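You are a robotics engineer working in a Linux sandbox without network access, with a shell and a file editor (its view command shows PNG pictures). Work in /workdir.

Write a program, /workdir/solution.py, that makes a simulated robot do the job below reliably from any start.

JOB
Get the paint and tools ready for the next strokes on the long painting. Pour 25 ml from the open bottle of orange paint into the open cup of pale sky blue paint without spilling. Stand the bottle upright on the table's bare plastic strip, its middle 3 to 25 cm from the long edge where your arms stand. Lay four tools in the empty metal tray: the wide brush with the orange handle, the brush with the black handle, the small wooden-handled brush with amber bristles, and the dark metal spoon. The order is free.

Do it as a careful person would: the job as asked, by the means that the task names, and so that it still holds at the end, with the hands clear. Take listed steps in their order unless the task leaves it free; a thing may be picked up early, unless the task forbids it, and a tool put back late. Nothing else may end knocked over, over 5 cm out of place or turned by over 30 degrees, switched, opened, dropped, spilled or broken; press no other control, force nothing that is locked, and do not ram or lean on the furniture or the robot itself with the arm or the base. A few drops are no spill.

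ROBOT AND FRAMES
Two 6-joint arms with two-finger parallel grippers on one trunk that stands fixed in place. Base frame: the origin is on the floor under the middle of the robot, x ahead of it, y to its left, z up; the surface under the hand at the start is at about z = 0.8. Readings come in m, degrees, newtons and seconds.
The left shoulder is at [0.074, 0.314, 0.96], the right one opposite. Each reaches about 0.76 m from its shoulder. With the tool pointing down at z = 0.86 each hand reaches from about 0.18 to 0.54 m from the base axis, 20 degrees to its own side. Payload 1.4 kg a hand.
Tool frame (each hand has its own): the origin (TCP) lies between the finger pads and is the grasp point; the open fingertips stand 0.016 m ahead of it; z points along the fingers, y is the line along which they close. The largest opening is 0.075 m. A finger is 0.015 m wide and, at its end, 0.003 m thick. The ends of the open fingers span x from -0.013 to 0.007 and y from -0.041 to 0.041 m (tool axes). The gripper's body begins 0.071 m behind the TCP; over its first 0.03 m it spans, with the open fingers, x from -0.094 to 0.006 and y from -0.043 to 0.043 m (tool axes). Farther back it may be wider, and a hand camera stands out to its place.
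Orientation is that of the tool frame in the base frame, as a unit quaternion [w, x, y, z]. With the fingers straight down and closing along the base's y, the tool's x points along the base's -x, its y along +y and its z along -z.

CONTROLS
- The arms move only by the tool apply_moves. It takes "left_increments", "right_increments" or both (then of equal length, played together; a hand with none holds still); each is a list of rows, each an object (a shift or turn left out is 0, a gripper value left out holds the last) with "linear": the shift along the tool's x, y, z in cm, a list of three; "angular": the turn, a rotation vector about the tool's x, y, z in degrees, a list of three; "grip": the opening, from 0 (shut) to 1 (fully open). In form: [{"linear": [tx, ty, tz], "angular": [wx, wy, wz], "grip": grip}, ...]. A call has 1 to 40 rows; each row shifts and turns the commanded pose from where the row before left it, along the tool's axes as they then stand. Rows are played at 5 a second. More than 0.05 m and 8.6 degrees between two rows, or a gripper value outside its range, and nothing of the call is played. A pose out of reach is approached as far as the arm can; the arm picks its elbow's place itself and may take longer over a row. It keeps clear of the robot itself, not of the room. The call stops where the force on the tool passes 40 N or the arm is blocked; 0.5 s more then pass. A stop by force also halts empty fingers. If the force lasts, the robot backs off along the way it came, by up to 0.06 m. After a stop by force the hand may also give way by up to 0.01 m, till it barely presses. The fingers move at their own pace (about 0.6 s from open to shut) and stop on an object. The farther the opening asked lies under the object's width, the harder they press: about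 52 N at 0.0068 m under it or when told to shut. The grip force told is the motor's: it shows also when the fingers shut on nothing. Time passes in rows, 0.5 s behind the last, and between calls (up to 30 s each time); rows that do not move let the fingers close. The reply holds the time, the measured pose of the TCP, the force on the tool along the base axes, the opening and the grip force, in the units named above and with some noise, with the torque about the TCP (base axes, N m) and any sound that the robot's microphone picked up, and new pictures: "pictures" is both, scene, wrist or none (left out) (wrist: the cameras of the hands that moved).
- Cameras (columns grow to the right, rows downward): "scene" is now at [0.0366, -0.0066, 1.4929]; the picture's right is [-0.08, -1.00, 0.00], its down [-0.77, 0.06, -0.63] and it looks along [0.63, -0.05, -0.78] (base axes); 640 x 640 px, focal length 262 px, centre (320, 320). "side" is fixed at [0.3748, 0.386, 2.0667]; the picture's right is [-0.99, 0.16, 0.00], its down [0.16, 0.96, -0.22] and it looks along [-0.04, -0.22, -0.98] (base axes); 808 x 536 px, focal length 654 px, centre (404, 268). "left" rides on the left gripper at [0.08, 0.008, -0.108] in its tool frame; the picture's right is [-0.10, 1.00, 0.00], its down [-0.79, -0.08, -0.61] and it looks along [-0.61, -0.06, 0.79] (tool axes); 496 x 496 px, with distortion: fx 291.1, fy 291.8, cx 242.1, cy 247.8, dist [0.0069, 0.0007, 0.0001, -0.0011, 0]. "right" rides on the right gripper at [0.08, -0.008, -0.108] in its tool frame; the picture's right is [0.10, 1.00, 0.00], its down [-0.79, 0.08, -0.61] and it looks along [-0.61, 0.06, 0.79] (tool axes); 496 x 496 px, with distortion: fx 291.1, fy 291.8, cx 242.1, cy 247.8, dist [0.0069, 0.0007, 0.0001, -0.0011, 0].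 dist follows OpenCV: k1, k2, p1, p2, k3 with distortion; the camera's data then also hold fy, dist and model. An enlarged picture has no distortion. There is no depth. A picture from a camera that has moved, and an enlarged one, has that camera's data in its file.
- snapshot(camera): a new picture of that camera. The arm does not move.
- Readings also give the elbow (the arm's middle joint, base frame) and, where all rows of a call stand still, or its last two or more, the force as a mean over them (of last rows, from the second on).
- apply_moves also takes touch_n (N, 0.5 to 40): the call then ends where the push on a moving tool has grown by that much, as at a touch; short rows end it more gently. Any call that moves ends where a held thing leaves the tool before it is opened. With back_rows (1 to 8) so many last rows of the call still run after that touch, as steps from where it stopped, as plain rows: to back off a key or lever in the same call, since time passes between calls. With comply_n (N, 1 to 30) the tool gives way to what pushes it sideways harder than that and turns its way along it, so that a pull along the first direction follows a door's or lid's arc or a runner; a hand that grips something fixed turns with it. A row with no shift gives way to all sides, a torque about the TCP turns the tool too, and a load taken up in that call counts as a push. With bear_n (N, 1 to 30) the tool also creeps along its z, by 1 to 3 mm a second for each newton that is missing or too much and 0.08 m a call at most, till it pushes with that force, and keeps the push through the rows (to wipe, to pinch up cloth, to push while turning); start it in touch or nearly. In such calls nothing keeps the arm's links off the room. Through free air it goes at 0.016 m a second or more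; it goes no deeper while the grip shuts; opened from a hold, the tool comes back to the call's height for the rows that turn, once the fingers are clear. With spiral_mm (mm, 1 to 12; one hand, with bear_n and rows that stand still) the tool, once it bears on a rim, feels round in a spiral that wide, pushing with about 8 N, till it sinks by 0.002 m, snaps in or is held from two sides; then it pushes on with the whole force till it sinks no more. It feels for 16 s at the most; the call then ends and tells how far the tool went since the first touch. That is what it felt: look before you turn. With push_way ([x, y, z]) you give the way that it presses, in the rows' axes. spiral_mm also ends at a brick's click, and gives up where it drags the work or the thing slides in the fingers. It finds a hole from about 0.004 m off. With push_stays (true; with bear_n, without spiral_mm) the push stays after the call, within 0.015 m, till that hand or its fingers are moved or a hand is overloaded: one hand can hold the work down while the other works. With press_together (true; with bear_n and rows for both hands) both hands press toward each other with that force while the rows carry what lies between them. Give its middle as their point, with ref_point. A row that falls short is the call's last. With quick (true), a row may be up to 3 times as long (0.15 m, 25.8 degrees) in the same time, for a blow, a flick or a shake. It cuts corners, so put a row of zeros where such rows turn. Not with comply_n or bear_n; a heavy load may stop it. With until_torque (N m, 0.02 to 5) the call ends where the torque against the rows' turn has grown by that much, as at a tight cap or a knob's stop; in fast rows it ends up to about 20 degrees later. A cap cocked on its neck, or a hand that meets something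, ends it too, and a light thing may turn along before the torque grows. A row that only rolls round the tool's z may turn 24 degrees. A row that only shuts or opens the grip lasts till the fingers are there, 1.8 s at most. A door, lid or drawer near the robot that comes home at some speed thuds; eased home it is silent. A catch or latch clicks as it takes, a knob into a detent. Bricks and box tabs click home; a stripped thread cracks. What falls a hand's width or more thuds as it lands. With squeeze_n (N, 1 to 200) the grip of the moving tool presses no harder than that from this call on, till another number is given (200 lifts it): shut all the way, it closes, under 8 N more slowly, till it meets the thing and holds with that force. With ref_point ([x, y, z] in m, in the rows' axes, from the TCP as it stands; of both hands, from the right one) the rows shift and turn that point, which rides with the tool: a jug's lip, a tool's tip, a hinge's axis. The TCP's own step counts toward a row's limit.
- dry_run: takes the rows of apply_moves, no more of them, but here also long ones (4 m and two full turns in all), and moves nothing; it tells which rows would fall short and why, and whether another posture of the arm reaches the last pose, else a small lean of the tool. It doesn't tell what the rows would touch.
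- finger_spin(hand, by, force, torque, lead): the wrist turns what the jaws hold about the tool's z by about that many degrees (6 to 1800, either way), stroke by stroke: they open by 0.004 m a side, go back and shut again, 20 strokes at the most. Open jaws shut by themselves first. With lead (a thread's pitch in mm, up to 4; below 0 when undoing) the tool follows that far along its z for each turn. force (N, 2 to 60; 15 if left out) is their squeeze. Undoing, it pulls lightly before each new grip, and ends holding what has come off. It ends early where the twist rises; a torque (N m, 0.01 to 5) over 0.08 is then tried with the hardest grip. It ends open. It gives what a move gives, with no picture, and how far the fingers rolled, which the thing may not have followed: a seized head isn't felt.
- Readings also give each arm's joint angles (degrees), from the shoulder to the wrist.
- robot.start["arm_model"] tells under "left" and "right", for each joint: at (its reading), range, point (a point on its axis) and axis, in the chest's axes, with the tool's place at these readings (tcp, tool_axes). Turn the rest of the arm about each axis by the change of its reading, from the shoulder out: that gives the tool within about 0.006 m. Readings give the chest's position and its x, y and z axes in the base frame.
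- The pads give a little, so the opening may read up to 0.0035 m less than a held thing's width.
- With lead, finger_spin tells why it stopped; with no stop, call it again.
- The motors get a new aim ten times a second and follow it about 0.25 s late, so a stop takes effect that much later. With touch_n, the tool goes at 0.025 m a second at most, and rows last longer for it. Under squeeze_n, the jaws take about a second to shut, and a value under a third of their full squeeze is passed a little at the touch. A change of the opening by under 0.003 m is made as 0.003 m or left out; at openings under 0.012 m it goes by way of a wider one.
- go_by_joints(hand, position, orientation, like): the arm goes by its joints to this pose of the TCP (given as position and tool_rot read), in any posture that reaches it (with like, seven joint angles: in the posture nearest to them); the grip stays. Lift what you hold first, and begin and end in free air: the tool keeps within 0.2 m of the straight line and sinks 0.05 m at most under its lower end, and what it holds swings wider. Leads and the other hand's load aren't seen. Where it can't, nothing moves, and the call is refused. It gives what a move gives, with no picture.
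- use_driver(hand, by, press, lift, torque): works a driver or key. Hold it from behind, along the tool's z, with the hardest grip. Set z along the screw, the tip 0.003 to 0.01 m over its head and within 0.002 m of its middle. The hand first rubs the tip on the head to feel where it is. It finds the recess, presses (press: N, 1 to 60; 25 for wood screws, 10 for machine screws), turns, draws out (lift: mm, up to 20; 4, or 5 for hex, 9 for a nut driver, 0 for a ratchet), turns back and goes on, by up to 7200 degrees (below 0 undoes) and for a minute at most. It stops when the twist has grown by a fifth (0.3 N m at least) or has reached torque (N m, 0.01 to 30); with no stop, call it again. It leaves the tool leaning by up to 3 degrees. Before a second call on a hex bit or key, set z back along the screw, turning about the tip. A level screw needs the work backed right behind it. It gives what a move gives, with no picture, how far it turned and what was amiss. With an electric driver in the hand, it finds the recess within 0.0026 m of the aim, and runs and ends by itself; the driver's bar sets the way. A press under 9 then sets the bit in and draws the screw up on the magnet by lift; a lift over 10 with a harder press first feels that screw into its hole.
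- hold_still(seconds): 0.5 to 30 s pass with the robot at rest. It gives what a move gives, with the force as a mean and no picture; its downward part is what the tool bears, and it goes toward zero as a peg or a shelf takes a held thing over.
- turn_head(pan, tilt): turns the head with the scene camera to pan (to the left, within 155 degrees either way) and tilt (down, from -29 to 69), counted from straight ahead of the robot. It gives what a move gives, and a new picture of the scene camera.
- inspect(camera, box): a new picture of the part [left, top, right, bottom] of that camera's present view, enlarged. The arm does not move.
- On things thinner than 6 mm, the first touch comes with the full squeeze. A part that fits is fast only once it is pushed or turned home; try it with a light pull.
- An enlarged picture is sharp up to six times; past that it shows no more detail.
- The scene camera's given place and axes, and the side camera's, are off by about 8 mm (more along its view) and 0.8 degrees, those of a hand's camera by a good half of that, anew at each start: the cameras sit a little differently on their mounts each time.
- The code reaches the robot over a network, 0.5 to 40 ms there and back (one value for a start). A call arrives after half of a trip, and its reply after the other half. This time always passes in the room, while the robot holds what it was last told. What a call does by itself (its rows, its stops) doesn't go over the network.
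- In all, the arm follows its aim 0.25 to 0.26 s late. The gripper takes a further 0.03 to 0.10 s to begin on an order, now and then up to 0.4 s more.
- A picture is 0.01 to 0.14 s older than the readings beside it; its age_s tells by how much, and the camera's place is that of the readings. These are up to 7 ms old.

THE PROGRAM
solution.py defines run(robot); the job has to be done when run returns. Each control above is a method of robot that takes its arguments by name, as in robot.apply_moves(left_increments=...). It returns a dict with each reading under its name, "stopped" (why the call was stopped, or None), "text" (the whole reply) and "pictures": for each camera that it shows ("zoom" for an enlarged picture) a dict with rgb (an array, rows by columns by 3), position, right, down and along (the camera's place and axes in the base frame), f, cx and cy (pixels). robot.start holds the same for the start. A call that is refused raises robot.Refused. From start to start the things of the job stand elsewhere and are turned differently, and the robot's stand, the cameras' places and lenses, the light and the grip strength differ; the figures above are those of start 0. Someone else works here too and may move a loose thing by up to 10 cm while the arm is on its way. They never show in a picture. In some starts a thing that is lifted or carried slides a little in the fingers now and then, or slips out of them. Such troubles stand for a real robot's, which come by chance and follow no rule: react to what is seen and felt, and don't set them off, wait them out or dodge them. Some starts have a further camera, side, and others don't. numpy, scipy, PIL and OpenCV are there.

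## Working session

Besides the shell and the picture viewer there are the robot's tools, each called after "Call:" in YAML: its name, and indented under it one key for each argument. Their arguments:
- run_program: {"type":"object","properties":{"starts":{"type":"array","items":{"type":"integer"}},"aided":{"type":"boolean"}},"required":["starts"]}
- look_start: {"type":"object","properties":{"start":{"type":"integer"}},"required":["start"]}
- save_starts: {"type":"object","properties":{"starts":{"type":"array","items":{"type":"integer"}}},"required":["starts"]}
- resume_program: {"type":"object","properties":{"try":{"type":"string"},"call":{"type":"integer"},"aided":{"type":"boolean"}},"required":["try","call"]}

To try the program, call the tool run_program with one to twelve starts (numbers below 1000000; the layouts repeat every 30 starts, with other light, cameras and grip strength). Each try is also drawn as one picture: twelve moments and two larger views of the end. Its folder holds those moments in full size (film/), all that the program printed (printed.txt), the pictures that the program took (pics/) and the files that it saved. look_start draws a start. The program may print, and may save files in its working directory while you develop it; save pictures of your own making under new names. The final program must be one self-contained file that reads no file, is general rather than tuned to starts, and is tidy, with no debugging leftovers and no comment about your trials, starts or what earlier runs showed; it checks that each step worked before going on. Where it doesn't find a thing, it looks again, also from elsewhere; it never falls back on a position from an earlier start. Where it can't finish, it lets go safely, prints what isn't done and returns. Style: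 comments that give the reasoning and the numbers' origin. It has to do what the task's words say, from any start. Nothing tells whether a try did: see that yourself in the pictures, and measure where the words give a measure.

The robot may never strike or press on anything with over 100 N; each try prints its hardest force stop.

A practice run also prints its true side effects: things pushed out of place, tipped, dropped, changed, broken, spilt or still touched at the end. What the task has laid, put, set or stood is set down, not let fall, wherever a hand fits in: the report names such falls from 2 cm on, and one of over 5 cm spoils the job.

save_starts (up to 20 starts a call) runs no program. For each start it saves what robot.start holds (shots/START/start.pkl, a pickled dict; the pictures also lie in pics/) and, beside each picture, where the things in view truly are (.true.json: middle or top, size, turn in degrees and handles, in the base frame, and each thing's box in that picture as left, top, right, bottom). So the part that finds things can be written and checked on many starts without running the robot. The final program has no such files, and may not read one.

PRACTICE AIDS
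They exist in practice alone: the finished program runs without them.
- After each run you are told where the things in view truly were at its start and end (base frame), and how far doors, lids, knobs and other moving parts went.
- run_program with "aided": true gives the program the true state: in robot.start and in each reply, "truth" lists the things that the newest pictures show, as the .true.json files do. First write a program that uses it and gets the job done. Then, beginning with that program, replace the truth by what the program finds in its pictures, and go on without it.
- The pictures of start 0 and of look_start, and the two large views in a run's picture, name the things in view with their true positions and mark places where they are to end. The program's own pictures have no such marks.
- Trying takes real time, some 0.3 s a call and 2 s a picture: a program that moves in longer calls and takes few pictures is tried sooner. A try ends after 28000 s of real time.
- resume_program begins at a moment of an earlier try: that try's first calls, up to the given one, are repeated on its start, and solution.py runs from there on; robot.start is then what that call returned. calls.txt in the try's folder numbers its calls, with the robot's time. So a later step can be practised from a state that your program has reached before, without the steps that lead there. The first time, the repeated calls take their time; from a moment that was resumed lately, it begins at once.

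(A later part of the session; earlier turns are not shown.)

```bash
cd /workdir && cat src/d_things.py src/dd_gauge.py
```

```text
# ---------------------------------------------------------------- the things
# All sizes and colours were measured in enlarged pictures.
CELL = 0.004
XS, YS = np.arange(0.17, 0.70, CELL), np.arange(-0.62, 0.66, CELL)      # where the arms can work
STRIP_RGB = (175, 153, 137)


class Tool:
    """A flat thing.  Its axis runs from its middle to its head; the arguments are in mm.

    outline: (place, half width); parts: (where it ends, colour); levels: height of its outline at
    tail and head; holds: places to take it, first a slim one near its centre of weight; lane: its
    place across the tray, such that the gaps between the four come out even; bright: the mix of tones
    that stands for its brightness.
    """

    def __init__(self, outline, parts, height, levels, holds, lane, bright=(1, 0, 0)):
        self.along, self.half = np.array(outline).T / 1000
        self.ends, self.colours = np.array([p[0] for p in parts]) / 1000, tones([p[1] for p in parts])
        self.height, self.holds, self.lane = height / 1000, np.array(holds) / 1000, lane / 1000
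        self.mix = np.float32([bright, (0, 1, 0), (0, 0, 1)]).T
        points = grid(np.arange(-0.13, 0.13, 0.003), np.arange(-0.036, 0.0361, 0.0015)).reshape(-1, 2)
        look, counts = self.paint(points, 0.002)
        level = np.interp(points[counts, 0], self.along[[0, -1]], np.array(levels) / 1000)
        self.points, self.look = np.column_stack([points[counts], level]), look[counts]
        steps = np.linspace(self.along[0] + 0.006, self.along[-1] - 0.012, 14)
        self.beads = np.column_stack([steps, np.interp(steps, self.along, self.half)])
        self.shell = [(a, side * self.width(a) / 2, up) for a in np.linspace(*self.along[[0, -1]], 16)
                      for side in (-1, 1) for up in (0, self.height)]

    def width(self, along):
        return 2 * np.interp(along, self.along, self.half)

    def paint(self, points, soft):
        """How it differs from the strip at these points of its own frame, and which lie within 9 mm of it."""
        a, b = points[..., 0], np.abs(points[..., 1])
        out = np.maximum(b - np.interp(a, self.along, self.half), np.abs(a) - self.along[-1])
        colour = self.colours[np.minimum(np.searchsorted(self.ends, a), len(self.ends) - 1)] - tones(STRIP_RGB)
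        return colour @ self.mix * np.clip(0.5 - out / soft, 0, 1)[..., None].astype(np.float32), out < 0.009


TOOLS = {
    "wide brush": Tool([(-118, 4), (-112, 10), (-100, 13), (-80, 13), (-35, 9), (-25, 11), (3, 23), (118, 25)],
                       [(3, (225, 95, 25)), (46, (135, 105, 30)), (92, (180, 130, 65)), (118, (185, 160, 140))],
                       height=18, levels=(9, 9), holds=(-36, -60, 22), lane=21),
    "black brush": Tool([(-104, 4), (-96, 9.5), (5, 9.7), (65, 17), (104, 18)],
                        [(5, (45, 35, 30)), (65, (160, 95, 20)), (104, (135, 75, 40))],
                        height=21, levels=(12, 6), holds=(-12, -38, 18), lane=-30),
    "small brush": Tool([(-82, 4), (-75, 9), (-55, 10.3), (-10, 8), (30, 13), (82, 14)],
                        [(30, (208, 160, 115)), (55, (170, 128, 75)), (82, (170, 90, 50))],
                        height=8, levels=(4, 4), holds=(-8, -35, 20), lane=-66, bright=(0.35, 0, 0)),      # as pale as the strip
    "spoon": Tool([(-77, 2), (-62, 6.3), (-10, 3.5), (17, 2.8), (24, 12), (35, 18), (50, 19), (66, 14), (77, 4)],
                  [(17, (35, 25, 18)), (77, (50, 36, 24))],
                  height=11, levels=(1, 11), holds=(-12, -36, 6), lane=62, bright=(1.5, 0.5, -2)),      # it glints bronze
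}


def placed(points, pose):
    """Points (along, across, up) of a thing on the table in the base frame; pose: one or many (x, y, yaw)."""
    pose = np.asarray(pose, float)[..., None, :]
    c, s, (a, b, up) = np.cos(np.radians(pose[..., 2])), np.sin(np.radians(pose[..., 2])), np.asarray(points).T
    x, y = pose[..., 0] + c * a - s * b, pose[..., 1] + s * a + c * b
    return np.stack([x, y, np.zeros_like(x) + TABLE + up], -1)


def likeness(view, tool, pose, scale=1.0, every=1):
    """1 where the picture shows the tool's pattern at its usual contrast, less where little of it is in sight."""
    values, seen = view.read(placed(tool.points[::every] * scale, pose))
    w = (seen / (seen.sum(-1, keepdims=True) + 1e-6))[..., None]
    a, b = (x - (w * x).sum(-2, keepdims=True) for x in (values @ tool.mix, tool.look[::every]))
    agree = 2 * (w * a * b).sum((-1, -2)) / ((w * (a * a + b * b)).sum((-1, -2)) + 1e-4)
    return agree * np.minimum(1, seen.mean(-1) / 0.4)


def peaks(scores, count, apart):
    """Indices of the highest places of a map of scores."""
    scores = scores.copy()
    for _ in range(count):
        i, j = np.unravel_index(scores.argmax(), scores.shape)
        scores[max(0, i - apart):i + apart + 1, max(0, j - apart):j + apart + 1] = -np.inf
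        yield i, j


def rough_places(table, paint, reach, yaws):
    """The three best (x, y, yaw) of a flat pattern: likeness() at every cell at once, by correlation."""
    layers, squares = cv2.split(table), (table**2).sum(-1)
    offsets, scores = grid(*[np.arange(-round(reach / CELL), round(reach / CELL) + 1) * CELL] * 2), []
    for yaw in yaws:
        look, counts = paint(offsets @ rot(UP, yaw)[:2, :2], 0.007)
        look, w = (look - look[counts].mean(0)) * counts[..., None], counts.astype(np.float32)
        spread = cv2.filter2D(squares, -1, w) - (cv2.filter2D(table, -1, w)**2).sum(-1) / w.sum()
        common = sum(cv2.filter2D(layer, -1, part) for layer, part in zip(layers, cv2.split(look)))
        scores.append(2 * common / (spread + (look**2).sum()))
    which = np.argmax(scores, 0)
    return [np.array([XS[i], YS[j], yaws[which[i, j]]]) for i, j in peaks(np.max(scores, 0), 3, 8)]


def find_tool(view, table, tool, last, others):
    """Likely places, each as (pose, likeness).

    One is near last, where it was last known; there the other tools, which would spoil its outline, are left out.
    """
    fits = [climb(lambda x: likeness(view, tool, x), guess, np.array([0.003, 0.003, 3]))
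            for guess in rough_places(table @ tool.mix, tool.paint, 0.13, np.arange(-180, 180, 7.5))]
    return fits if last is None else fits + [spot_tool(view.without(others), tool, last, 0.02)]


def spot_tool(view, tool, guess, reach, along=0.0):
    """The tool within reach metres of guess, and its likeness.

    A hand's height is some mm off, so the scale is fitted too; the pose is right at the place along.
    """
    shifts = np.linspace(-reach, reach, 2 * round(reach / 0.005) + 1)
    near = guess + grid(shifts, shifts, np.arange(-12, 13, 4)).reshape(-1, 3)
    start = near[likeness(view, tool, near, every=11).argmax()]
    fit, score = climb(lambda x: likeness(view, tool, x[:3], x[3], every=2) - (x[3] - 1)**2, (*start, 1),
                       np.array([0.003, 0.003, 2, 0.03]))
    return np.array([*(fit[:2] + (fit[3] - 1) * along * heading(fit[2])[:2]), fit[2]]), score


TRAY_RIM, TRAY_FLOOR, TRAY_HEIGHT = np.array([0.1525, 0.1075]), np.array([0.133, 0.088]), 0.022


def paint_tray(points, soft):
    """The tray's walls are a darker band between its floor and the table."""
    out = (np.abs(points) - TRAY_RIM).max(-1)
    band = np.clip(0.5 + (0.008 - np.abs(out + 0.009)) / soft, 0, 1)
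    return (band[..., None] * [-0.25, 0, 0]).astype(np.float32), (out > -0.034) & (out < 0.012)


def fit_tray(view, guess, reach):
    """The pose near guess at which most of the rim, a thin bright line, shows, and how much (0 to 1).

    The camera's error makes the tray look up to 7 % too large or small, so opposite sides are
    searched for separately and then paired.
    """
    shifts, best = np.arange(-reach, reach, 0.001), (guess, 0.0)
    apart = np.abs(shifts[:, None] - shifts)
    for yaw in guess[2] + np.arange(-8, 8.1, 0.5):
        middle, score = at(guess, TABLE + TRAY_HEIGHT), 0.0
        for axis in (0, 1):
            out, along = heading(yaw + 90 * axis), heading(yaw + 90 * axis + 90)
            a, b = grid(shifts, np.linspace(-0.7, 0.7, 20) * TRAY_RIM[1 - axis]).transpose(2, 0, 1)[..., None]
            shown = []
            for side in (-1, 1):
                bright = view.read(at(guess, middle[2]) + (a + side * (TRAY_RIM[axis] - 0.002)) * out + b * along)[0][..., 0]
                ridge = bright - np.maximum(np.roll(bright, 4, 0), np.roll(bright, -4, 0))
                ridge[:4] = ridge[-4:] = 0
                shown.append(np.tanh(ridge.clip(0) / 0.08).mean(1))
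            pairs = (shown[0][:, None] + shown[1]) * (apart < 0.14 * TRAY_RIM[axis])
            i, j = next(peaks(pairs, 1, 0))
            middle, score = middle + out * (shifts[i] + shifts[j]) / 2, score + pairs[i, j] / 4
        if score > best[1]:
            best = np.array([*middle[:2], yaw]), score
    return best


def find_tray(view, last):
    """Likely places, each as (pose, how much of the rim shows); the search ends at one that is beyond doubt."""
    table = from_above(view, TABLE + 0.015)
    faint = np.tanh((table - cv2.GaussianBlur(table, (0, 0), 4)) / 0.08) * np.float32([0.15, 0, 0])      # tools would drown it
    guesses, fits = rough_places(faint, paint_tray, 0.2, np.arange(-90, 90, 5.0)), []
    if last is not None:
        guesses = [*(last + grid([0, -0.07, 0.07], [0, -0.07, 0.07], [0]).reshape(-1, 3)), *guesses]
    for guess in guesses:
        fits.append(fit_tray(view, fit_tray(view, guess, 0.055)[0], 0.024))
        if fits[-1][1] > 0.85:
            break
    return fits


def tray_stays(before, now, pose):
    """Whether a long and a short side of the rim look as they did; the arm may hide the other two."""
    shown = np.zeros((2, 2))
    for axis, side in np.ndindex(2, 2):
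        out, along = heading(pose[2] + 90 * axis + 180 * side), heading(pose[2] + 90 * axis + 90)
        a, b = grid(np.arange(-0.016, 0.005, 0.001), np.linspace(-0.8, 0.8, 30)).transpose(2, 0, 1)[..., None]
        points = at(pose, TABLE + TRAY_HEIGHT) + (TRAY_RIM[axis] + a) * out + b * TRAY_RIM[1 - axis] * along
        old, new = (np.diff(view.read(points)[0][..., 0], axis=0) for view in (before, now))
        shown[axis, side] = np.mean(2 * (old * new).sum(0) > 0.6 * (old**2 + new**2).sum(0) + 1e-3)
    return shown.max(1).min() > 0.25


def round_outline(eye, foot, axis, samples):
    """Points on a round thing's outline, and the ways out of it across the view; foot: one or many places.

    samples: rows of height, radius and place round the near half (-1 and 1 are the flanks).
    """
    height, radius, around = samples.T[..., None]
    foot = np.asarray(foot)[..., None, :]
    toward = (eye - foot) @ (np.eye(3) - np.outer(axis, axis))
    far = np.linalg.norm(toward, axis=-1, keepdims=True)
    angle = around * np.arccos(np.minimum(radius / far, 1))
    out = (toward * np.cos(angle) + np.cross(axis, toward) * np.sin(angle)) / far
    edge = foot + out * radius + height * axis
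    ray = (edge - eye) / np.linalg.norm(edge - eye, axis=-1, keepdims=True)
    out -= ray * (out * ray).sum(-1, keepdims=True)
    return edge, out / np.linalg.norm(out, axis=-1, keepdims=True)


class Round:
    """An upright round thing.  body: (height, radius) at the foot and top of its part of one colour,
    in mm; sign: the mix of tones that is about 1 higher on that part than beside it."""

    def __init__(self, body, sign, hue, leeway, radius, height):
        flank = np.linspace(*body, 8)[1:] / 1000
        self.samples = np.array([(*ring, side) for side in (1, -1) for ring in flank]
                                + [(*np.divide(body[0], 1000), around) for around in np.linspace(-0.83, 0.83, 7)])
        self.sign, self.hue, self.leeway = np.array(sign), hue, leeway
        self.radius, self.height = radius / 1000, height / 1000

    def likeness(self, view, foot, gap, axis=UP, strip=None):
        """Contrast along its outline, both flanks and the near half of its foot; foot: one or many places."""
        edge, out = round_outline(view.eye, foot, axis, self.samples)
        (inner, seen), (outer, also) = view.read(edge - gap * out), view.read(edge + gap * out)
        score = np.tanh((inner - outer) @ self.sign)
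        if strip is not None:             # tells it from other things of its shape
            core = view.read(np.asarray(foot)[..., None, :] + self.samples[:4, :1] * axis)[0]
            off = np.median(np.linalg.norm((core - strip)[..., 1:] - self.hue, axis=-1), axis=-1, keepdims=True)
            score = score * np.clip(2 - off / self.leeway, 0, 1)
        return (score * seen * also).sum(-1) / np.maximum((seen * also).sum(-1), 0.6 * len(self.samples))

    def fit(self, view, xy, strip=None):
        for gap in (0.004, 0.001):
            xy, _ = climb(lambda x: self.likeness(view, at(x, TABLE), gap), xy, np.full(2, gap))
        return xy, float(self.likeness(view, at(xy, TABLE), 0.003, strip=strip))

    def find(self, view, strip):
        scores = self.likeness(view, grid(XS, YS, [TABLE])[:, :, 0], 0.004, strip=strip)
        return [self.fit(view, (XS[i], YS[j]), strip) for i, j in peaks(scores, 3, 8)]

    def spot(self, view, foot, axis, spans):
        """Its foot, axis and likeness in one picture; spans: three shifts within which to search.

        Only the axis' lean across the picture is fitted: its lean in depth hardly shows.
        """
        line, spans = foot - view.eye, np.asarray(spans)
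        lengths = np.linalg.norm(spans, axis=1)
        near = grid(*[np.linspace(-1, 1, 2 * math.ceil(length / 0.004) + 1) for length in lengths]).reshape(-1, 3)
        x = (*near[self.likeness(view, foot + near @ spans, 0.004, axis).argmax()], 0)
        for gap in (0.003, 0.001):
            x, _ = climb(lambda x: self.likeness(view, foot + x[:3] @ spans, gap, rot(line, x[3]) @ axis)
                         - 0.02 * (x[:3] @ x[:3] + (x[3] / 6)**2), x, np.array([*(gap / lengths), 2]))
        foot, axis = foot + x[:3] @ spans, rot(line, x[3]) @ axis
        return foot, axis, float(self.likeness(view, foot, 0.003, axis))


BOTTLE = Round([(2, 29), (60, 29.5)], (0, 2.0, 0), hue=(1.05, 0.74), leeway=0.3, radius=30, height=158)
CUP = Round([(2, 24.5), (60, 33)], (7, -1.5, -3), hue=(-0.39, -0.25), leeway=0.08, radius=40, height=94)


def find_edge(table):
    """The x of the table's near edge, where the dark floor ends and the bright strip begins."""
    bright = np.median(table[:, np.abs(YS - 0.08) < 0.35, 0], axis=1)
    rise = bright[3:] - bright[:-3]
    return XS[rise[XS[:-3] < 0.42].argmax()] + 1.5 * CELL


def find_cap(view, strip):
    """Likely places of the bottle's nozzle cap: a white 40 mm disc, brighter than nearly all around it."""
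    level = from_above(view, TABLE + 0.022)
    bright, steps = np.ascontiguousarray(level[..., 0]), []
    for angle in range(0, 360, 24):
        inner, outer = (cv2.warpAffine(bright, np.column_stack([np.eye(2), heading(angle)[:2] * r / CELL]),
                                       bright.shape[::-1], borderMode=cv2.BORDER_REPLICATE) for r in (0.014, 0.025))
        steps.append(inner - outer)
    white = np.linalg.norm((level - strip)[..., 1:] - (-0.11, -0.09), axis=-1) < 0.08
    scores = np.percentile(steps, 25, axis=0) * white
    return [np.array([XS[i], YS[j]]) for i, j in peaks(scores, 4, 8) if scores[i, j] > 0.06]


# A fingertip's outline as its hand's camera sees it: (x, y beyond the pad, z) in the tool frame.
TIP = np.array([(-32, 0, -20), (-19.5, 0, 0), (-7.3, 0, 15), (5.9, 1.1, 16), (5, 5.5, 0), (5, 10.2, -20)]) / 1000


def fit_mount(view, hand):
    """The camera's shift from its stated place (tool axes), by where the two dark fingers show; and how well they do."""
    sides, steps = np.array([(1, 1, 1), (1, -1, 1)])[:, None, None], np.diff(TIP, axis=0)
    edge = TIP[:-1] + np.linspace(0.1, 0.9, 5)[:, None, None] * steps + (0, hand.width / 2, 0)
    edge = (edge * sides) @ hand.R.T + hand.p
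    out = np.cross((steps * sides) @ hand.R.T, edge - view.eye) * sides[..., 1:2]
    out /= np.linalg.norm(out, axis=-1, keepdims=True)

    def contrast(shift, gap):
        points = edge.reshape(-1, 3) - (shift @ hand.R.T)[..., None, :]
        inner, outer = (view.read(points + g * out.reshape(-1, 3))[0][..., 0] for g in (-gap, gap))
        return np.tanh((outer - inner) / 0.5).mean(-1)

    shifts = grid(*[np.linspace(-0.012, 0.012, 17)] * 3).reshape(-1, 3)
    return climb(lambda shift: contrast(shift, 0.0008), shifts[contrast(shifts, 0.001).argmax()], np.full(3, 0.001))


# ---------------------------------------------------------------- how much has been poured
def cup_radius(height):
    """Of the paint in the cup, measured in side views against the cup's height: 25 ml raise it by 6.5 mm."""
    return 0.027 + 0.122 * height


class Gauge:
    """The paint's level in the cup, as the right hand's camera sees it from the side.

    That camera points some degrees off, so its turn and range are first fitted to the paint's body.
    """
    HEIGHTS = np.arange(0.045, 0.09, 0.0001)

    def __init__(self, robot, cup):
        self.robot, self.whole = robot, View(robot.snapshot(camera="right")["pictures"]["right"])
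        self.foot = at(cup, TABLE) - self.whole.eye
        self.frame = rot(UP, bearing(self.foot)).T
        line = (self.foot + 0.03 * UP) / np.linalg.norm(self.foot + 0.03 * UP)
        self.axes = np.array([line, self.frame[1], np.cross(line, self.frame[1])])
        self.fit = np.zeros(4)                # roll, tilt and pan in degrees, and metres farther
        self.before, self.base = None, 0.0    # the wall and the level at zero()
        self.edge, self.ragged = 0.0, []      # the paint's far edge, and how ragged its near edge has lately been

    def points(self, fit, angle, height, out=0.0):
        """On the paint's wall, or so far outside it; angle 0 is its far side."""
        r = cup_radius(height) + out
        local = np.stack(np.broadcast_arrays(r * np.cos(np.radians(angle)), r * np.sin(np.radians(angle)), height), -1)
        ray = (local @ self.frame + self.foot).reshape(-1, 3) + fit[..., None, 3:] * self.axes[0]
        turn = turned(fit[..., :3] * (0, 1, 1) @ self.axes) @ turned(fit[..., :1] * self.axes[0])
        return (self.whole.eye + ray @ np.swapaxes(turn, -1, -2)).reshape(*fit.shape[:-1], *local.shape)

    def zoom(self, low, high):
        """A new picture of the cup between these heights."""
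        points = self.points(self.fit, np.arange(0, 360, 45)[:, None], np.array([low, high]), 0.012)
        return View(self.robot.inspect(camera="right", box=self.whole.box(points.reshape(-1, 3)))["pictures"]["zoom"])

    def outline(self, view, fit, gap):
        """The tones just inside and just outside of the flanks and, in the last 12 places, the foot."""
        side, arc = np.linspace(0.005, 0.054, 24), np.linspace(130, 230, 12)
        angle, height = np.concatenate([side * 0 + 95, side * 0 - 95, arc]), np.concatenate([side, side, arc * 0])
        return [view.read(self.points(fit, angle, height - g * (height == 0), g * (height > 0)))[0] for g in (-gap, gap)]

    def search(self):
        """Finds a patch of the cup's shape and of one bluish colour; returns how sure that is (to about 1)."""
        turns = np.arange(-13, 13.1, 0.4)
        fits = grid([-3, 3], turns, turns, [0]).reshape(-1, 4)
        inner, outer = self.outline(self.whole, fits, 0.004)
        core = self.whole.read(self.points(fits, np.tile([145, 180, 215], 4), np.repeat([0.008, 0.02, 0.032, 0.044], 3)))[0]
        colour = core.mean(1, keepdims=True)
        inside, outside, middle = (np.tanh(np.linalg.norm((x - colour) * (2, 7, 7), axis=-1)).mean(1)
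                                   for x in (inner, outer, core))
        scores = (2 * outside - inside - middle) * np.clip((outer[:, -12:] - colour).mean(1) @ (0, 1, 1) / 0.4, 0, 1)
        self.fit = fits[scores.argmax()]
        return float(scores.max())

    def refine(self, view):
        def edges(fit, gap):
            inner, outer = self.outline(view, fit, gap)
            return np.tanh(np.linalg.norm((outer - inner) * (3, 5, 5), axis=-1)).mean(-1) - (fit[..., 3] / 0.15)**2

        scan = np.linspace(-1, 1, 15)
        for gap, spans in ((0.001, (8, 0.6, 0.7, 0.03)), (0.0005, (2, 0.2, 0.2, 0.015))):
            for moved in ((1, 0, 1, 1), (0, 1, 0, 0)):
                fits = self.fit + grid(*[scan * span if m else [0] for m, span in zip(moved, spans)]).reshape(-1, 4)
                self.fit = fits[edges(fits, gap).argmax()]
        self.fit, _ = climb(lambda fit: edges(fit, 0.0004), self.fit, np.array([0.3, 0.03, 0.03, 0.002]))

    def wall(self, view):
        """The tones along the cup's far wall, in rows by HEIGHTS."""
        return view.read(self.points(self.fit, np.linspace(-55, 55, 80), self.HEIGHTS[:, None]))[0]

    def find_paint(self, wall, counts, least):
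        """Sets the paint's edge to the best one among the places that count, if at least so much of it shows."""
        step = np.roll(wall, 4, 0) - np.roll(wall, -4, 0)
        step = step[..., 0] + 0.5 * np.linalg.norm(step[..., 1:], axis=-1)      # paint is brighter, or of another hue
        shown = (np.tanh(step / 0.12) * counts).mean(1)
        row = 8 + shown[8:-8].argmax()
        if shown[row] > least:
            self.edge = np.median(self.HEIGHTS[row - 8 + step[row - 8:row + 9].argmax(0)])
        return shown[row] > least

    def level(self, view, running):
        """Where the edge would stand if the paint were calm.

        Against known amounts, rippled paint shows 0.4 mm higher.  Smooth paint shows 0.5 mm lower
        while more runs in (running: 0 to 1), since it then lacks the rim that creeps up the wall.
        """
        heights = self.edge + np.arange(-0.008, 0.004, 0.0001)[:, None]
        near = cv2.GaussianBlur(view.read(self.points(self.fit, np.linspace(125, 235, 160), heights))[0][..., 0], (0, 0), 1)
        rows = np.median(np.abs(near[:, 6:] + near[:, :-6] - 2 * near[:, 3:-3]), axis=1)
        self.ragged = self.ragged[-4:] + [rows.max() - np.percentile(rows, 20)]
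        rippled = np.median(self.ragged) > 0.016          # a smooth near edge gives about 0.008, a rippled one 0.035
        return self.edge + (-0.0004 if rippled else 0.0005 * running)

    def zero(self):
        """Takes the level before the pour; False if the cup or its level doesn't show."""
        if self.search() < 0.4:
            return False
        self.refine(self.zoom(-0.006, 0.1))
        view = self.zoom(0.04, 0.11)
        self.before = self.wall(view)
        found = self.find_paint(self.before, (self.HEIGHTS < 0.069)[:, None], 0.6)      # the cup's own ridge is at 71 mm
        self.base = self.level(view, 0)
        return found

    def poured(self, tipped):
        """Millilitres since zero(), or None if the level doesn't show.  Edges in the unchanged background don't count."""
        view, heights = self.zoom(0.04, 0.11), self.HEIGHTS[:, None]
        wall = self.wall(view)
        change = wall - self.before
        change -= np.median(change[self.HEIGHTS > 0.08].reshape(-1, 3), axis=0)        # the exposure varies
        covered = np.roll(np.tanh(np.linalg.norm(change, axis=-1) / 0.08), 4, 0)
        near = (heights > max(self.edge - 0.002, self.base - 0.001)) & (heights < self.edge + 0.004)
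        if not self.find_paint(wall, near * np.where(heights < self.base + 0.0007, 1, covered), 0.3):
            return None
        level = self.level(view, tipped * np.interp(self.edge - self.base, (0.001, 0.003), (0, 1)))
        return 1e6 * math.pi * cup_radius((self.base + level) / 2)**2 * (level - self.base)


# ---------------------------------------------------------------- how the bottle sits in the hand
# lean: of the hand against the bottle; the TCP is so high up its axis and so deep beyond it.
Seat = namedtuple("Seat", "lean height depth")


# Its outline, as for round_outline: both flanks, the foot, and the shoulder beside the neck.
# The flanks go on past the shoulder, where an edge counts against a fit.
SILHOUETTE = np.array([(z, 0.03, side) for z in np.r_[0.004:0.126:0.007, 0.14:0.17:0.007] for side in (1, -1)]
                      + [(0, 0.03, around) for around in np.linspace(-0.8, 0.8, 10)]
                      + [(0.13, 0.03, side * around) for around in (0.6, 0.68, 0.76, 0.84) for side in (1, -1)])


def seated(lean, height, depth):
    """The held bottle's foot and axis in the tool frame; height and depth: one or many."""
    R = tool_axes(0, lean)
    return -(np.multiply.outer(height, UP) + np.multiply.outer(depth, heading(0))) @ R, UP @ R


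def find_seat(view, hand, last):
    """The held bottle's Seat, to about 3 degrees and 1 cm, from that hand's picture; and how well it shows."""
    view.hide(corners((-0.09, -0.07, -0.062), (0.006, 0.07, -0.075)) @ hand.R.T + hand.p, margin=3)
    counts = np.where(SILHOUETTE[:, 0] < 0.135, 1, -1)

    def outline(lean, height, depth, aside, roll, gap):
        """Its wall is a paler margin outside the paint: the edge that counts has no more red beyond it."""
        R = rot(view.eye - hand.p, roll) @ hand.R
        foot, axis = seated(lean, height, depth)
        edge, out = round_outline(view.eye, hand.p + (foot + (0, aside, 0)) @ R.T, R @ axis, SILHOUETTE)
        (inner, seen), (outer, also), (beyond, _) = (view.read(edge + far * out) for far in (-gap, gap, gap + 0.005))
        score = np.tanh((inner - outer)[..., 1] / 0.2) - np.tanh((outer - beyond)[..., 1].clip(0) / 0.4)
        return np.where(seen * also > 0.5, score.clip(0), 0.35) @ counts / counts.sum()

    def fit(start):
        for gap in (0.002, 0.0008):
            start, score = climb(lambda x: outline(*x, gap), start, gap * np.array([1000, 1.5, 1.5, 0.7, 400]))
        return start, score

    leans, places = np.arange(30, 90, 3), grid(np.arange(0.06, 0.125, 0.004), np.arange(-0.024, 0.03, 0.004)).reshape(-1, 2)
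    i, j = next(peaks(np.array([outline(lean, *places.T, 0, 0, 0.002) for lean in leans]), 1, 0))
    near, anywhere = fit((*last, 0, 0)), fit((leans[i], *places[j], 0, 0))
    best, score = anywhere if anywhere[1] > near[1] + 0.06 else near
    return Seat(*best[:3]), score
```

```bash
cd /workdir && cat src/e_plan.py src/f_bench.py
```

```text
# ---------------------------------------------------------------- keeping clear of things
# A finger's sections, measured in pictures of the hand: (z, least x, thickness) in the tool frame.
FINGER = [(0.016, -0.010, 0.003), (0.0, -0.022, 0.008), (-0.020, -0.040, 0.014),
          (-0.040, -0.056, 0.022), (-0.055, -0.080, 0.033), (-0.062, -0.097, 0.037)]


def finger_points(opening, side):
    return np.array([(x, side * (opening / 2 + y), z) for z, least, thick in FINGER
                     for x in np.linspace(least, 0.007, 4) for y in (0, thick)])


def hand_points(opening):
    """Points on the fingers, the body, the motor and the camera, in the tool frame."""
    body = grid(np.linspace(-0.094, 0.006, 4), np.linspace(-1, 1, 5) * (opening / 2 + 0.037), [-0.071, -0.1])
    motor = [np.array([-0.044, 0, z]) + 0.035 * heading(a) for z in (-0.13, -0.17, -0.21) for a in range(0, 360, 45)]
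    camera = grid([0.04, 0.075, 0.106], [-0.025, 0.025], [-0.095, -0.13])
    return np.vstack([finger_points(opening, 1), finger_points(opening, -1), body.reshape(-1, 3), motor, camera.reshape(-1, 3)])


HAND = hand_points(OPEN)
# As posts, where dry_run finds them: the arms' bases, and the plate under them with its straight front edge.
BODY = np.array([(0.06, 0.3, 0.07, 0.96), (0.06, -0.3, 0.07, 0.96), (0.18 - 50, 0, 50, 0.845)])


def gaps(points, posts):
    """Distance from the points to each post.  A post is an upright cylinder: (x, y, radius, top)."""
    aside = np.hypot(points[:, None, 0] - posts[:, 0], points[:, None, 1] - posts[:, 1]) - posts[:, 2]
    above = points[:, None, 2] - posts[:, 3]
    return np.where((aside > 0) & (above > 0), np.hypot(aside, above), np.maximum(aside, above)).min(0)


def tool_posts(tool, pose):
    centres = placed(np.outer(tool.beads[:, 0], [1, 0, 0]), pose)
    return np.column_stack([centres[:, :2], tool.beads[:, 1], centres[:, 2] + tool.height])


def tray_posts(pose):
    rim = grid(np.linspace(-1, 1, 21), np.linspace(-1, 1, 15), [0]).reshape(-1, 3)
    rim = placed(rim[np.abs(rim).max(1) == 1] * [*(TRAY_RIM - 0.008), 0], pose)
    return np.column_stack([rim[:, :2], np.tile([0.008, TABLE + TRAY_HEIGHT], (len(rim), 1))])


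def joint_path(corners_q, side, step, turn):
    """Poses along straight joint moves, at most step metres and turn degrees apart."""
    poses = []
    for q0, q1 in zip(corners_q, corners_q[1:]):
        probe = [pose_for(q0 + (q1 - q0) * t, side) for t in np.linspace(0, 1, 5)]
        need = max(max(np.linalg.norm(b[0] - a[0]) / step, np.linalg.norm(turn_of(b[1] @ a[1].T)) / turn)
                   for a, b in zip(probe, probe[1:]))
        n = math.ceil(4 * need - 1e-6)
        poses += [pose_for(q0 + (q1 - q0) * k / n, side) for k in range(1, n + 1)]
    return poses


def nearest_joints(p, R, side):
    """Joints for (p, R); where it is out of reach, for a pose a little nearer or leaning more."""
    inward = heading(bearing(arm_base(side) - p))
    q = next(q for q in (joints_for(p + back * inward, R, side) for back in np.arange(0, 0.4, 0.004)) if q is not None)
    return np.clip(q, LOW + 3, HIGH - 3)


def route(start, end, side, points, posts, step, turn):
    """The lowest way from start to end that keeps the points (tool frame) clear of the posts and the table.

    Returns its poses and the metres of clearance that it lacks.
    """
    def clearances(pose):
        world = points @ pose[1].T + pose[0]
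        return np.append(gaps(world, posts), world[:, 2].min() - TABLE)

    # 3 cm covers the errors of the head camera and the arm; next to the ends, no nearer than they are.
    wanted = np.minimum(0.03, np.minimum(clearances(start), clearances(end)) - 0.003)
    options = []
    for height in (0.0, 0.89, 0.93, 0.97, 1.01, 1.06, 1.11):
        for back in (0.0, 0.07, 0.14):
            ends = [nearest_joints(*pose, side) for pose in (start, end)]
            over = []
            for p, R in (start, end):
                out = at(p - arm_base(side), 0)
                inward = out * min(back, max(0, np.linalg.norm(out) - 0.24)) / np.linalg.norm(out)
                over.append(nearest_joints(at(p, max(p[2], height)) - inward, R, side))
            poses = joint_path([ends[0], *over, ends[1]], side, step, turn)[:-1] + [end]
            lack = max(0.0, max((wanted - clearances(pose)).max() for pose in poses))
            if lack == 0:
                return poses, lack
            options.append((poses, lack))
    return min(options, key=lambda option: option[1])


# ---------------------------------------------------------------- how to take a tool and where to lay it
# along: where on the tool; flip: the hand's yaw against the tool's; lean and roll: the hand's tilt
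# along and about the tool's axis.
Hold = namedtuple("Hold", "hand along flip lean roll")
ToolPlan = namedtuple("ToolPlan", "merit clearance hold")


def opening_for(tool, hold):
    return min(OPEN, tool.width(hold.along) + 0.028)      # 14 mm a side: twice the error left after two looks


def grasp_pose(pose, hold):
    """The fingertips on the table, either side of the tool at pose."""
    R, roll = tool_axes(pose[2] + hold.flip, hold.lean), rot(heading(pose[2]), hold.roll)
    back = 0.007 * math.sin(math.radians(max(hold.lean, 0))) * UP - 0.016 * R[:, 2] * [0.5, 0.5, 1]
    return placed([(hold.along, 0, 0.004)], pose)[0] + roll @ (back - 0.004 * UP), roll @ R


def slots(tool, tray, neighbours):
    """Places on the tray's floor as (merit, (x, y, yaw)): its own lane, with even gaps to what lies there."""
    # The spoon's lane is on the side of the left arm, the only one that reaches the spoon.
    yaw = tray[2] + (0 if heading(tray[2] + 90) @ (arm_base(1) - at(tray, 0)) > 0 else 180)
    spare = TRAY_FLOOR[0] - tool.along[-1] - 0.016
    options = []
    for turn in (0, 180):
        for along in np.unique(np.linspace(-1, 1, 5) * max(spare, 0)):
            for across in np.arange(-0.076, 0.077, 0.004):
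                slot = np.array([*placed([(along, across, 0)], (*tray[:2], yaw))[0, :2], yaw + turn])
                gap = TRAY_FLOOR[1] - abs(across) - tool.half.max()
                if len(neighbours):
                    own = tool_posts(tool, slot)
                    between = np.linalg.norm(own[:, None, :2] - neighbours[:, :2], axis=-1) - own[:, 2:3] - neighbours[:, 2]
                    gap = min(gap, between.min())
                if TRAY_FLOOR[1] - abs(across) > tool.half.max():
                    options.append((300 * min(gap, 0.008) + 60 * min(gap, 0.016) - 90 * abs(across - tool.lane), slot))
    return sorted(options, key=lambda option: -option[0])


def plan_laying(hold, places):
    """The best (merit, slot, hold) to lay a held tool with, or None; rolling it about its axis buys reach."""
    best = None
    for worth, slot in places:
        if best is not None and worth + 0.15 * 18 < best[0]:
            break
        for more in (0, -10, 10, -20, 20):
            rolled = hold._replace(roll=hold.roll + more)
            ease = hold.hand.comfort(*grasp_pose(slot, rolled), 0.05)
            merit = worth + 0.15 * min(ease, 18) - 0.05 * abs(more) - 0.02 * abs(rolled.roll)
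            if ease >= 6 and abs(rolled.roll) <= 20 and (best is None or merit > best[0]):
                best = (merit, slot, rolled)
    return best


def plan_tool(hands, tool, pose, places, posts, tried):
    """The best ToolPlan, or None if no hand can both take the tool and lay it in one of the places.

    After two tries it turns to other holds, which also give the hand's camera another view.
    """
    grasps = []
    # At 40 degrees of lean the hand's camera would touch the tools.
    for hold in map(Hold._make, itertools.product(hands, tool.holds, (0, 180), range(-10, 31, 10), (0, -12, 12))):
        p, R = grasp_pose(pose, hold)
        ease = hold.hand.comfort(p, R, 0.05)
        if ease >= 6:
            points = hand_points(opening_for(tool, hold)) @ R.T + p
            clear = min(gaps(points + rise * UP, posts).min() for rise in (0, 0.04, 0.08))
            if clear < -0.003:                # more than the fingers can nudge aside
                continue
            merit = 400 * min(clear, 0.008) + 100 * min(clear, 0.02) + 0.15 * min(ease, 18)
            merit -= 0.03 * abs(hold.lean - 12) + 0.1 * abs(hold.roll) + 2.5 * (hold.along != tool.holds[0])
            merit -= 2 * sum(old.hand is hold.hand and old.flip == hold.flip and abs(old.lean - hold.lean) < 20 for old in tried[1:])
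            grasps.append(ToolPlan(merit, clear, hold))
    best = None
    for grasp in sorted(grasps, key=lambda grasp: -grasp.merit) if places else ():
        if best is not None and grasp.merit + places[0][0] + 0.15 * 18 < best.merit:
            break
        laying = plan_laying(grasp.hold, places)
        if laying is not None and (best is None or grasp.merit + laying[0] > best.merit):
            best = grasp._replace(merit=grasp.merit + laying[0])
    return best


# ---------------------------------------------------------------- how to take, tip and stand the bottle
# Held lower or with more lean, the hand's camera would meet the table; deeper or with less, its body the neck.
SEATS = Seat(69, 0.085, 0.002), Seat(62, 0.085, 0.0), Seat(55, 0.085, -0.002)
BACKS = (0.10, 0.045, 0.0)                # how far short of the hold the hand stops to look
RIGHT_EYE = np.array([0.08, -0.008, -0.108])      # the right hand's camera in its tool frame (task text)
NECK = 0.018                              # radius of the bottle's mouth


def holding_pose(foot, yaw, seat, back=0.0):
    """The fingers round the upright bottle; or so far back, with its foot in the camera's view."""
    p = foot + (seat.height + 0.15 * back) * UP + (seat.depth - back) * heading(yaw)
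    return p, tool_axes(yaw, seat.lean - 80 * back)


def bottle_points(seat):
    """Points on the held bottle, in the tool frame."""
    p, R = holding_pose(np.zeros(3), 0, seat)
    rings = [(0, 0.03), (0.045, 0.03), (0.09, 0.03), (0.135, 0.03), (BOTTLE.height, NECK)]
    return (np.array([z * UP + r * heading(a) for z, r in rings for a in range(0, 360, 45)]) - p) @ R


def plan_hold(hand, xy, posts, seats=SEATS):
    """The best way to the bottle at xy: (merit, clearance, yaw, seat)."""
    options = []
    for swing in range(-60, 61, 10):
        yaw = bearing(at(xy, 0) - arm_base(hand.side)) + swing
        for seat in seats:
            poses = [holding_pose(at(xy, TABLE), yaw, seat, back) for back in BACKS]
            ease = min(hand.comfort(p, R, 0.04) for p, R in poses)
            if ease > 1:
                clear = min(gaps(HAND @ R.T + p, posts).min() for p, R in poses)
                merit = 400 * min(clear, 0.012) + 80 * min(clear, 0.035) + 0.4 * min(ease, 8) - 0.02 * abs(swing)
                options.append((merit + 0.1 * seat.lean, clear, yaw, seat))
    return max(options, default=None)


def plan_stand(hand, edge, bare, posts, seat):
    """Where to stand the bottle, as (xy, yaw): on bare strip, well inside the 3 to 25 cm that are asked for."""
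    options = []
    for xy in grid(edge + np.arange(0.08, 0.191, 0.0183), np.arange(-0.08, 0.47, 0.025)).reshape(-1, 2):
        room = gaps(at(xy, TABLE)[None], posts).min() - BOTTLE.radius
        plan = plan_hold(hand, xy, posts, [seat]) if room > 0.02 else None
        if plan is not None:
            merit = plan[0] + 100 * min(room, 0.05) - 25 * abs(xy[0] - edge - 0.14) + 15 * bare(xy)
            options.append((merit, xy, plan[2]))
    return max(options, key=lambda option: option[0])[1:] if options else None


def lip_place(cup, way, tilt):
    """Where the lip is to be, with the bottle's body 22 mm clear of the rim.

    Slow paint creeps some 20 mm back under the neck before it falls, so the lip goes a little past the middle.
    """
    over = np.interp(tilt, (40, 60, 70, 80), (0.14, 0.072, 0.057, 0.046))
    return at(cup, TABLE + CUP.height + over) + 0.005 * heading(way)


def pouring_pose(cup, seat, way, twist, tilt):
    """The hand with the bottle tipped toward the heading way; twist: the hand's yaw against that heading."""
    p, R = holding_pose(-BOTTLE.height * UP - NECK * heading(way), way + twist, seat)
    tip = rot(heading(way + 90), tilt)
    return lip_place(cup, way, tilt) + tip @ p, tip @ R


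def plan_pour(hand, cup, seat, posts):
    """The best (way, twist).  Tipped across the head camera's view, the bottle's foot and the cup's foot show."""
    points, options = np.vstack([hand_points(0.06), bottle_points(seat)]), []
    across = bearing(cup) - 110
    for way in across + np.arange(-40, 41, 10):
        for twist in range(0, 46, 5):
            poses = [pouring_pose(cup, seat, way, twist, tilt) for tilt in (40, 55, 70, 88)]
            ease = min(hand.comfort(p, R, 0.02) for p, R in poses)
            if ease > 4:
                clear = min(gaps(points @ R.T + p, posts).min() for p, R in poses)
                merit = 300 * min(clear, 0.02) + 0.2 * min(ease, 20) - 0.04 * abs(way - across) - 0.04 * abs(twist - 20)
                options.append((merit, way, twist))
    return max(options)[1:] if options else None


def watching_poses(hand, cup, posts):
    """Poses of the right hand, best first, from which its camera sees the paint beyond the fingertips.

    The camera looks down by 5 degrees: the paint's far edge then stands clear, and its height hardly
    depends on the camera's.
    """
    options = []
    for swing, far in itertools.product((0, -12, 12, -24, 24), (0.36, 0.32, 0.40, 0.28)):
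        yaw = bearing(at(cup, 0) - arm_base(hand.side)) + swing
        R = tool_axes(yaw, 61)
        p = at(cup, TABLE + 0.068) - far * rot(heading(yaw + 90), 5) @ heading(yaw) - R @ RIGHT_EYE
        ease = hand.comfort(p, R, 0.04)
        if ease > 3 and gaps(HAND @ R.T + p, posts).min() > 0.02:
            options.append((0.3 * min(ease, 10) - 30 * abs(far - 0.35) - 0.08 * abs(swing), swing, (p, R)))
    options.sort(key=lambda option: -option[0])
    return [next(pose for _, other, pose in options if other == swing)
            for swing in dict.fromkeys(option[1] for option in options)]


# ---------------------------------------------------------------- what is where, and the arms' ways over it
HEAD_POSES = ((5, 58), (25, 50), (-15, 65))      # pan and tilt; the first has the whole strip in view
ROUND = {"bottle": BOTTLE, "cup": CUP}


def usual_tone(table):
    """That of the bare strip, which covers this band of x wherever the robot stands."""
    return np.median(table[(XS > 0.33) & (XS < 0.48)].reshape(-1, 3), axis=0)


class Bench:
    def __init__(self, robot):
        self.robot = robot
        self.hands = self.left, self.right = Hand(robot, "left"), Hand(robot, "right")
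        self.place = {}                       # name: (x, y) or (x, y, yaw), where it was last seen or put
        self.unseen = []                      # what the last survey didn't find
        self.set_down = set()                 # what a hand has set down and hasn't taken up since
        self.offsets = [np.zeros(2)]          # all that the hands have measured
        self.whole = self.view = self.table = self.strip = self.edge = None

    def turn_head(self, pan, tilt):
        self.whole = View(self.robot.turn_head(pan=pan, tilt=tilt)["pictures"]["scene"])

    def zoom(self, points):
        """The part of the head camera's view that holds these points."""
        return View(self.robot.inspect(camera="scene", box=self.whole.box(points))["pictures"]["zoom"])

    def head_view(self):
        return Mosaic([self.zoom(corners((XS[0], y0, TABLE), (0.66, y1, TABLE)))
                       for y0, y1 in ((-0.2, 0.22), (0.19, 0.62), (-0.6, -0.17))])

    def picture(self, hand):
        """A hand's picture; the clearest sight of its fingers sets the camera's place."""
        view = View(self.robot.snapshot(camera=hand.name)["pictures"][hand.name])
        hand.mount = max(hand.mount, fit_mount(view, hand), key=lambda fit: fit[1])
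        view.eye += hand.R @ hand.mount[0]
        return view

    def hand_view(self, hand):
        """A hand's picture without its own fingers and body."""
        view = self.picture(hand)
        for part in (finger_points(hand.width, 1), finger_points(hand.width, -1),
                     corners((-0.09, -0.07, -0.058), (0.006, 0.07, -0.075))):
            view.hide(part @ hand.R.T + hand.p)
        return view

    def other_views(self):
        """With the head turned other ways, then from each hand at two places over the table."""
        for pan, tilt in HEAD_POSES[1:]:
            self.turn_head(pan, tilt)
            view = self.head_view()
            self.turn_head(*HEAD_POSES[0])
            yield view
        for hand, y in itertools.product(self.hands, (0.14, 0.4)):
            p = np.array([self.edge + 0.08, y * hand.side, 1.02])
            self.travel(hand, p, tool_axes(0, 15), opening=OPEN)
            view = self.hand_view(hand)
            self.park(hand)
            yield view

    def locate(self, view, names):
        """Looks for the named things in one view; returns those that it doesn't find.

        The things themselves score about 0.8 or more, look-alikes up to 0.69.  Less will do where a
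        thing was last known to be.
        """
        table, unseen = from_above(view, TABLE + 0.008), []
        for name in names:
            last = self.place.get(name)
            if name in TOOLS:
                others = [placed(TOOLS[other].shell, self.place[other]) for other in TOOLS.keys() & self.place.keys() - {name}]
                fits = find_tool(view, table, TOOLS[name], last, others)
            else:
                fits = find_tray(view, last) if name == "tray" else ROUND[name].find(view, usual_tone(table))
            scores = [score + 0.15 * (last is not None and math.dist(pose[:2], last[:2]) < 0.03) for pose, score in fits]
            if max(scores) > 0.72:
                self.place[name] = fits[np.argmax(scores)][0]
            else:
                unseen.append(name)
        return unseen

    def survey(self, names):
        """Finds the table's edge and the named things, with both arms parked."""
        view = self.view = self.head_view()
        self.table = from_above(view, TABLE + 0.008)
        self.strip, self.edge = usual_tone(self.table), find_edge(self.table)
        self.unseen = self.locate(view, names)
        others = self.posts(but=["cap"])
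        for xy in find_cap(view, self.strip):
            if gaps(at(xy, TABLE)[None], others).min() > 0.035 and not self.in_tray(xy):
                self.place["cap"] = xy
                break
        if self.unseen:
            for view in self.other_views():
                self.unseen = self.locate(view, self.unseen)
                if not self.unseen:
                    break

    def look_again(self, hand, lean, load, names):
        """As locate, with a hand and its load held aside and higher than all that may have been moved."""
        self.travel(hand, np.array([self.edge + 0.11, 0.45 * hand.side, 1.03]), tool_axes(28 * hand.side, lean), load)
        self.view = self.head_view()
        return self.locate(self.view, names)

    def confirm(self, name, seen, score):
        """Checks a hand's first sight of a thing against the head camera's.

        The cameras and arms put up to 35 mm between the two, much the same each time.  A new offset
        may as well mean that the thing has been moved, so it only counts once it is seen again.
        """
        offset = seen[:2] - self.place[name][:2]
        if score < 0.62 or np.linalg.norm(offset) > 0.055:
            raise Setback(f"the {name} isn't where it was")
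        self.offsets.append(offset)
        if np.linalg.norm(self.offsets[:-1] - offset, axis=1).min() > 0.02:
            raise Setback(f"the {name} needs a second look")

    def take_up(self, name):
        del self.place[name]
        self.set_down.discard(name)

    def put_down(self, name, pose):
        self.place[name] = pose
        self.set_down.add(name)

    def bare(self, xy):
        """How much of the table within 5 cm of xy looks like the strip (0 to 1)."""
        patch = self.table[np.abs(XS - xy[0]) < 0.05][:, np.abs(YS - xy[1]) < 0.05].reshape(-1, 3)
        even = np.abs(patch[:, 0] - np.median(patch[:, 0])) < 0.12
        return float((even & (np.linalg.norm((patch - self.strip)[:, 1:], axis=1) < 0.15)).mean())

    def in_tray(self, points, inset=0.0):
        if "tray" not in self.place:
            return False
        tray = self.place["tray"]
        local = (np.atleast_2d(points)[:, :2] - tray[:2]) @ rot(UP, tray[2])[:2, :2]
        return bool((np.abs(local) < TRAY_RIM - inset).all())

    def posts(self, but=()):
        """All that stands or lies on the table, as posts; first the painting and the paints behind the strip."""
        posts = [[[0.95, y, 0.27, 0.92] for y in np.arange(-0.3, 0.5, 0.1)]]
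        sizes = {"bottle": (BOTTLE.radius, BOTTLE.height), "cup": (CUP.radius, CUP.height), "cap": (0.021, 0.057)}
        for name, pose in self.place.items():
            if name in but:
                continue
            if name in sizes:
                posts.append([[*pose, sizes[name][0], TABLE + sizes[name][1]]])
            else:
                posts.append(tray_posts(pose) if name == "tray" else tool_posts(TOOLS[name], pose))
        return np.vstack(posts)

    def travel(self, hand, p, R, load=None, **options):
        """To a pose by the lowest clear way; load: points of a held thing in the tool frame."""
        points, pace = hand_points(max(hand.width, options.get("opening", 0))), (0.035, 6.5)
        if load is not None:
            points, pace = np.vstack([points, load]), (0.02, 4.0)
        posts = np.vstack([self.posts() + (*hand.offset[:2], 0, 0), BODY])
        poses, lack = route(hand.goal, (p, R), hand.side, points, posts, *pace)
        if lack > 0.012:
            raise Setback(f"no clear way for the {hand.name} hand")
        hand.play(poses, **options)

    def park(self, hand):
        """Beside the table, out of the head camera's way; higher than the bottle."""
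        yaw = 70 * hand.side
        p, R = at(arm_base(hand.side) + 0.24 * heading(yaw), 1.0), tool_axes(yaw, 15)
        for _ in range(3):
            if math.dist(hand.goal[0], p) < 0.005:
                return
            try:
                hand.back_out()
                self.travel(hand, p, R)
            except Setback as setback:
                print(setback)
                hand.way_out = at(hand.p, max(hand.p[2], 1.0)), None
```

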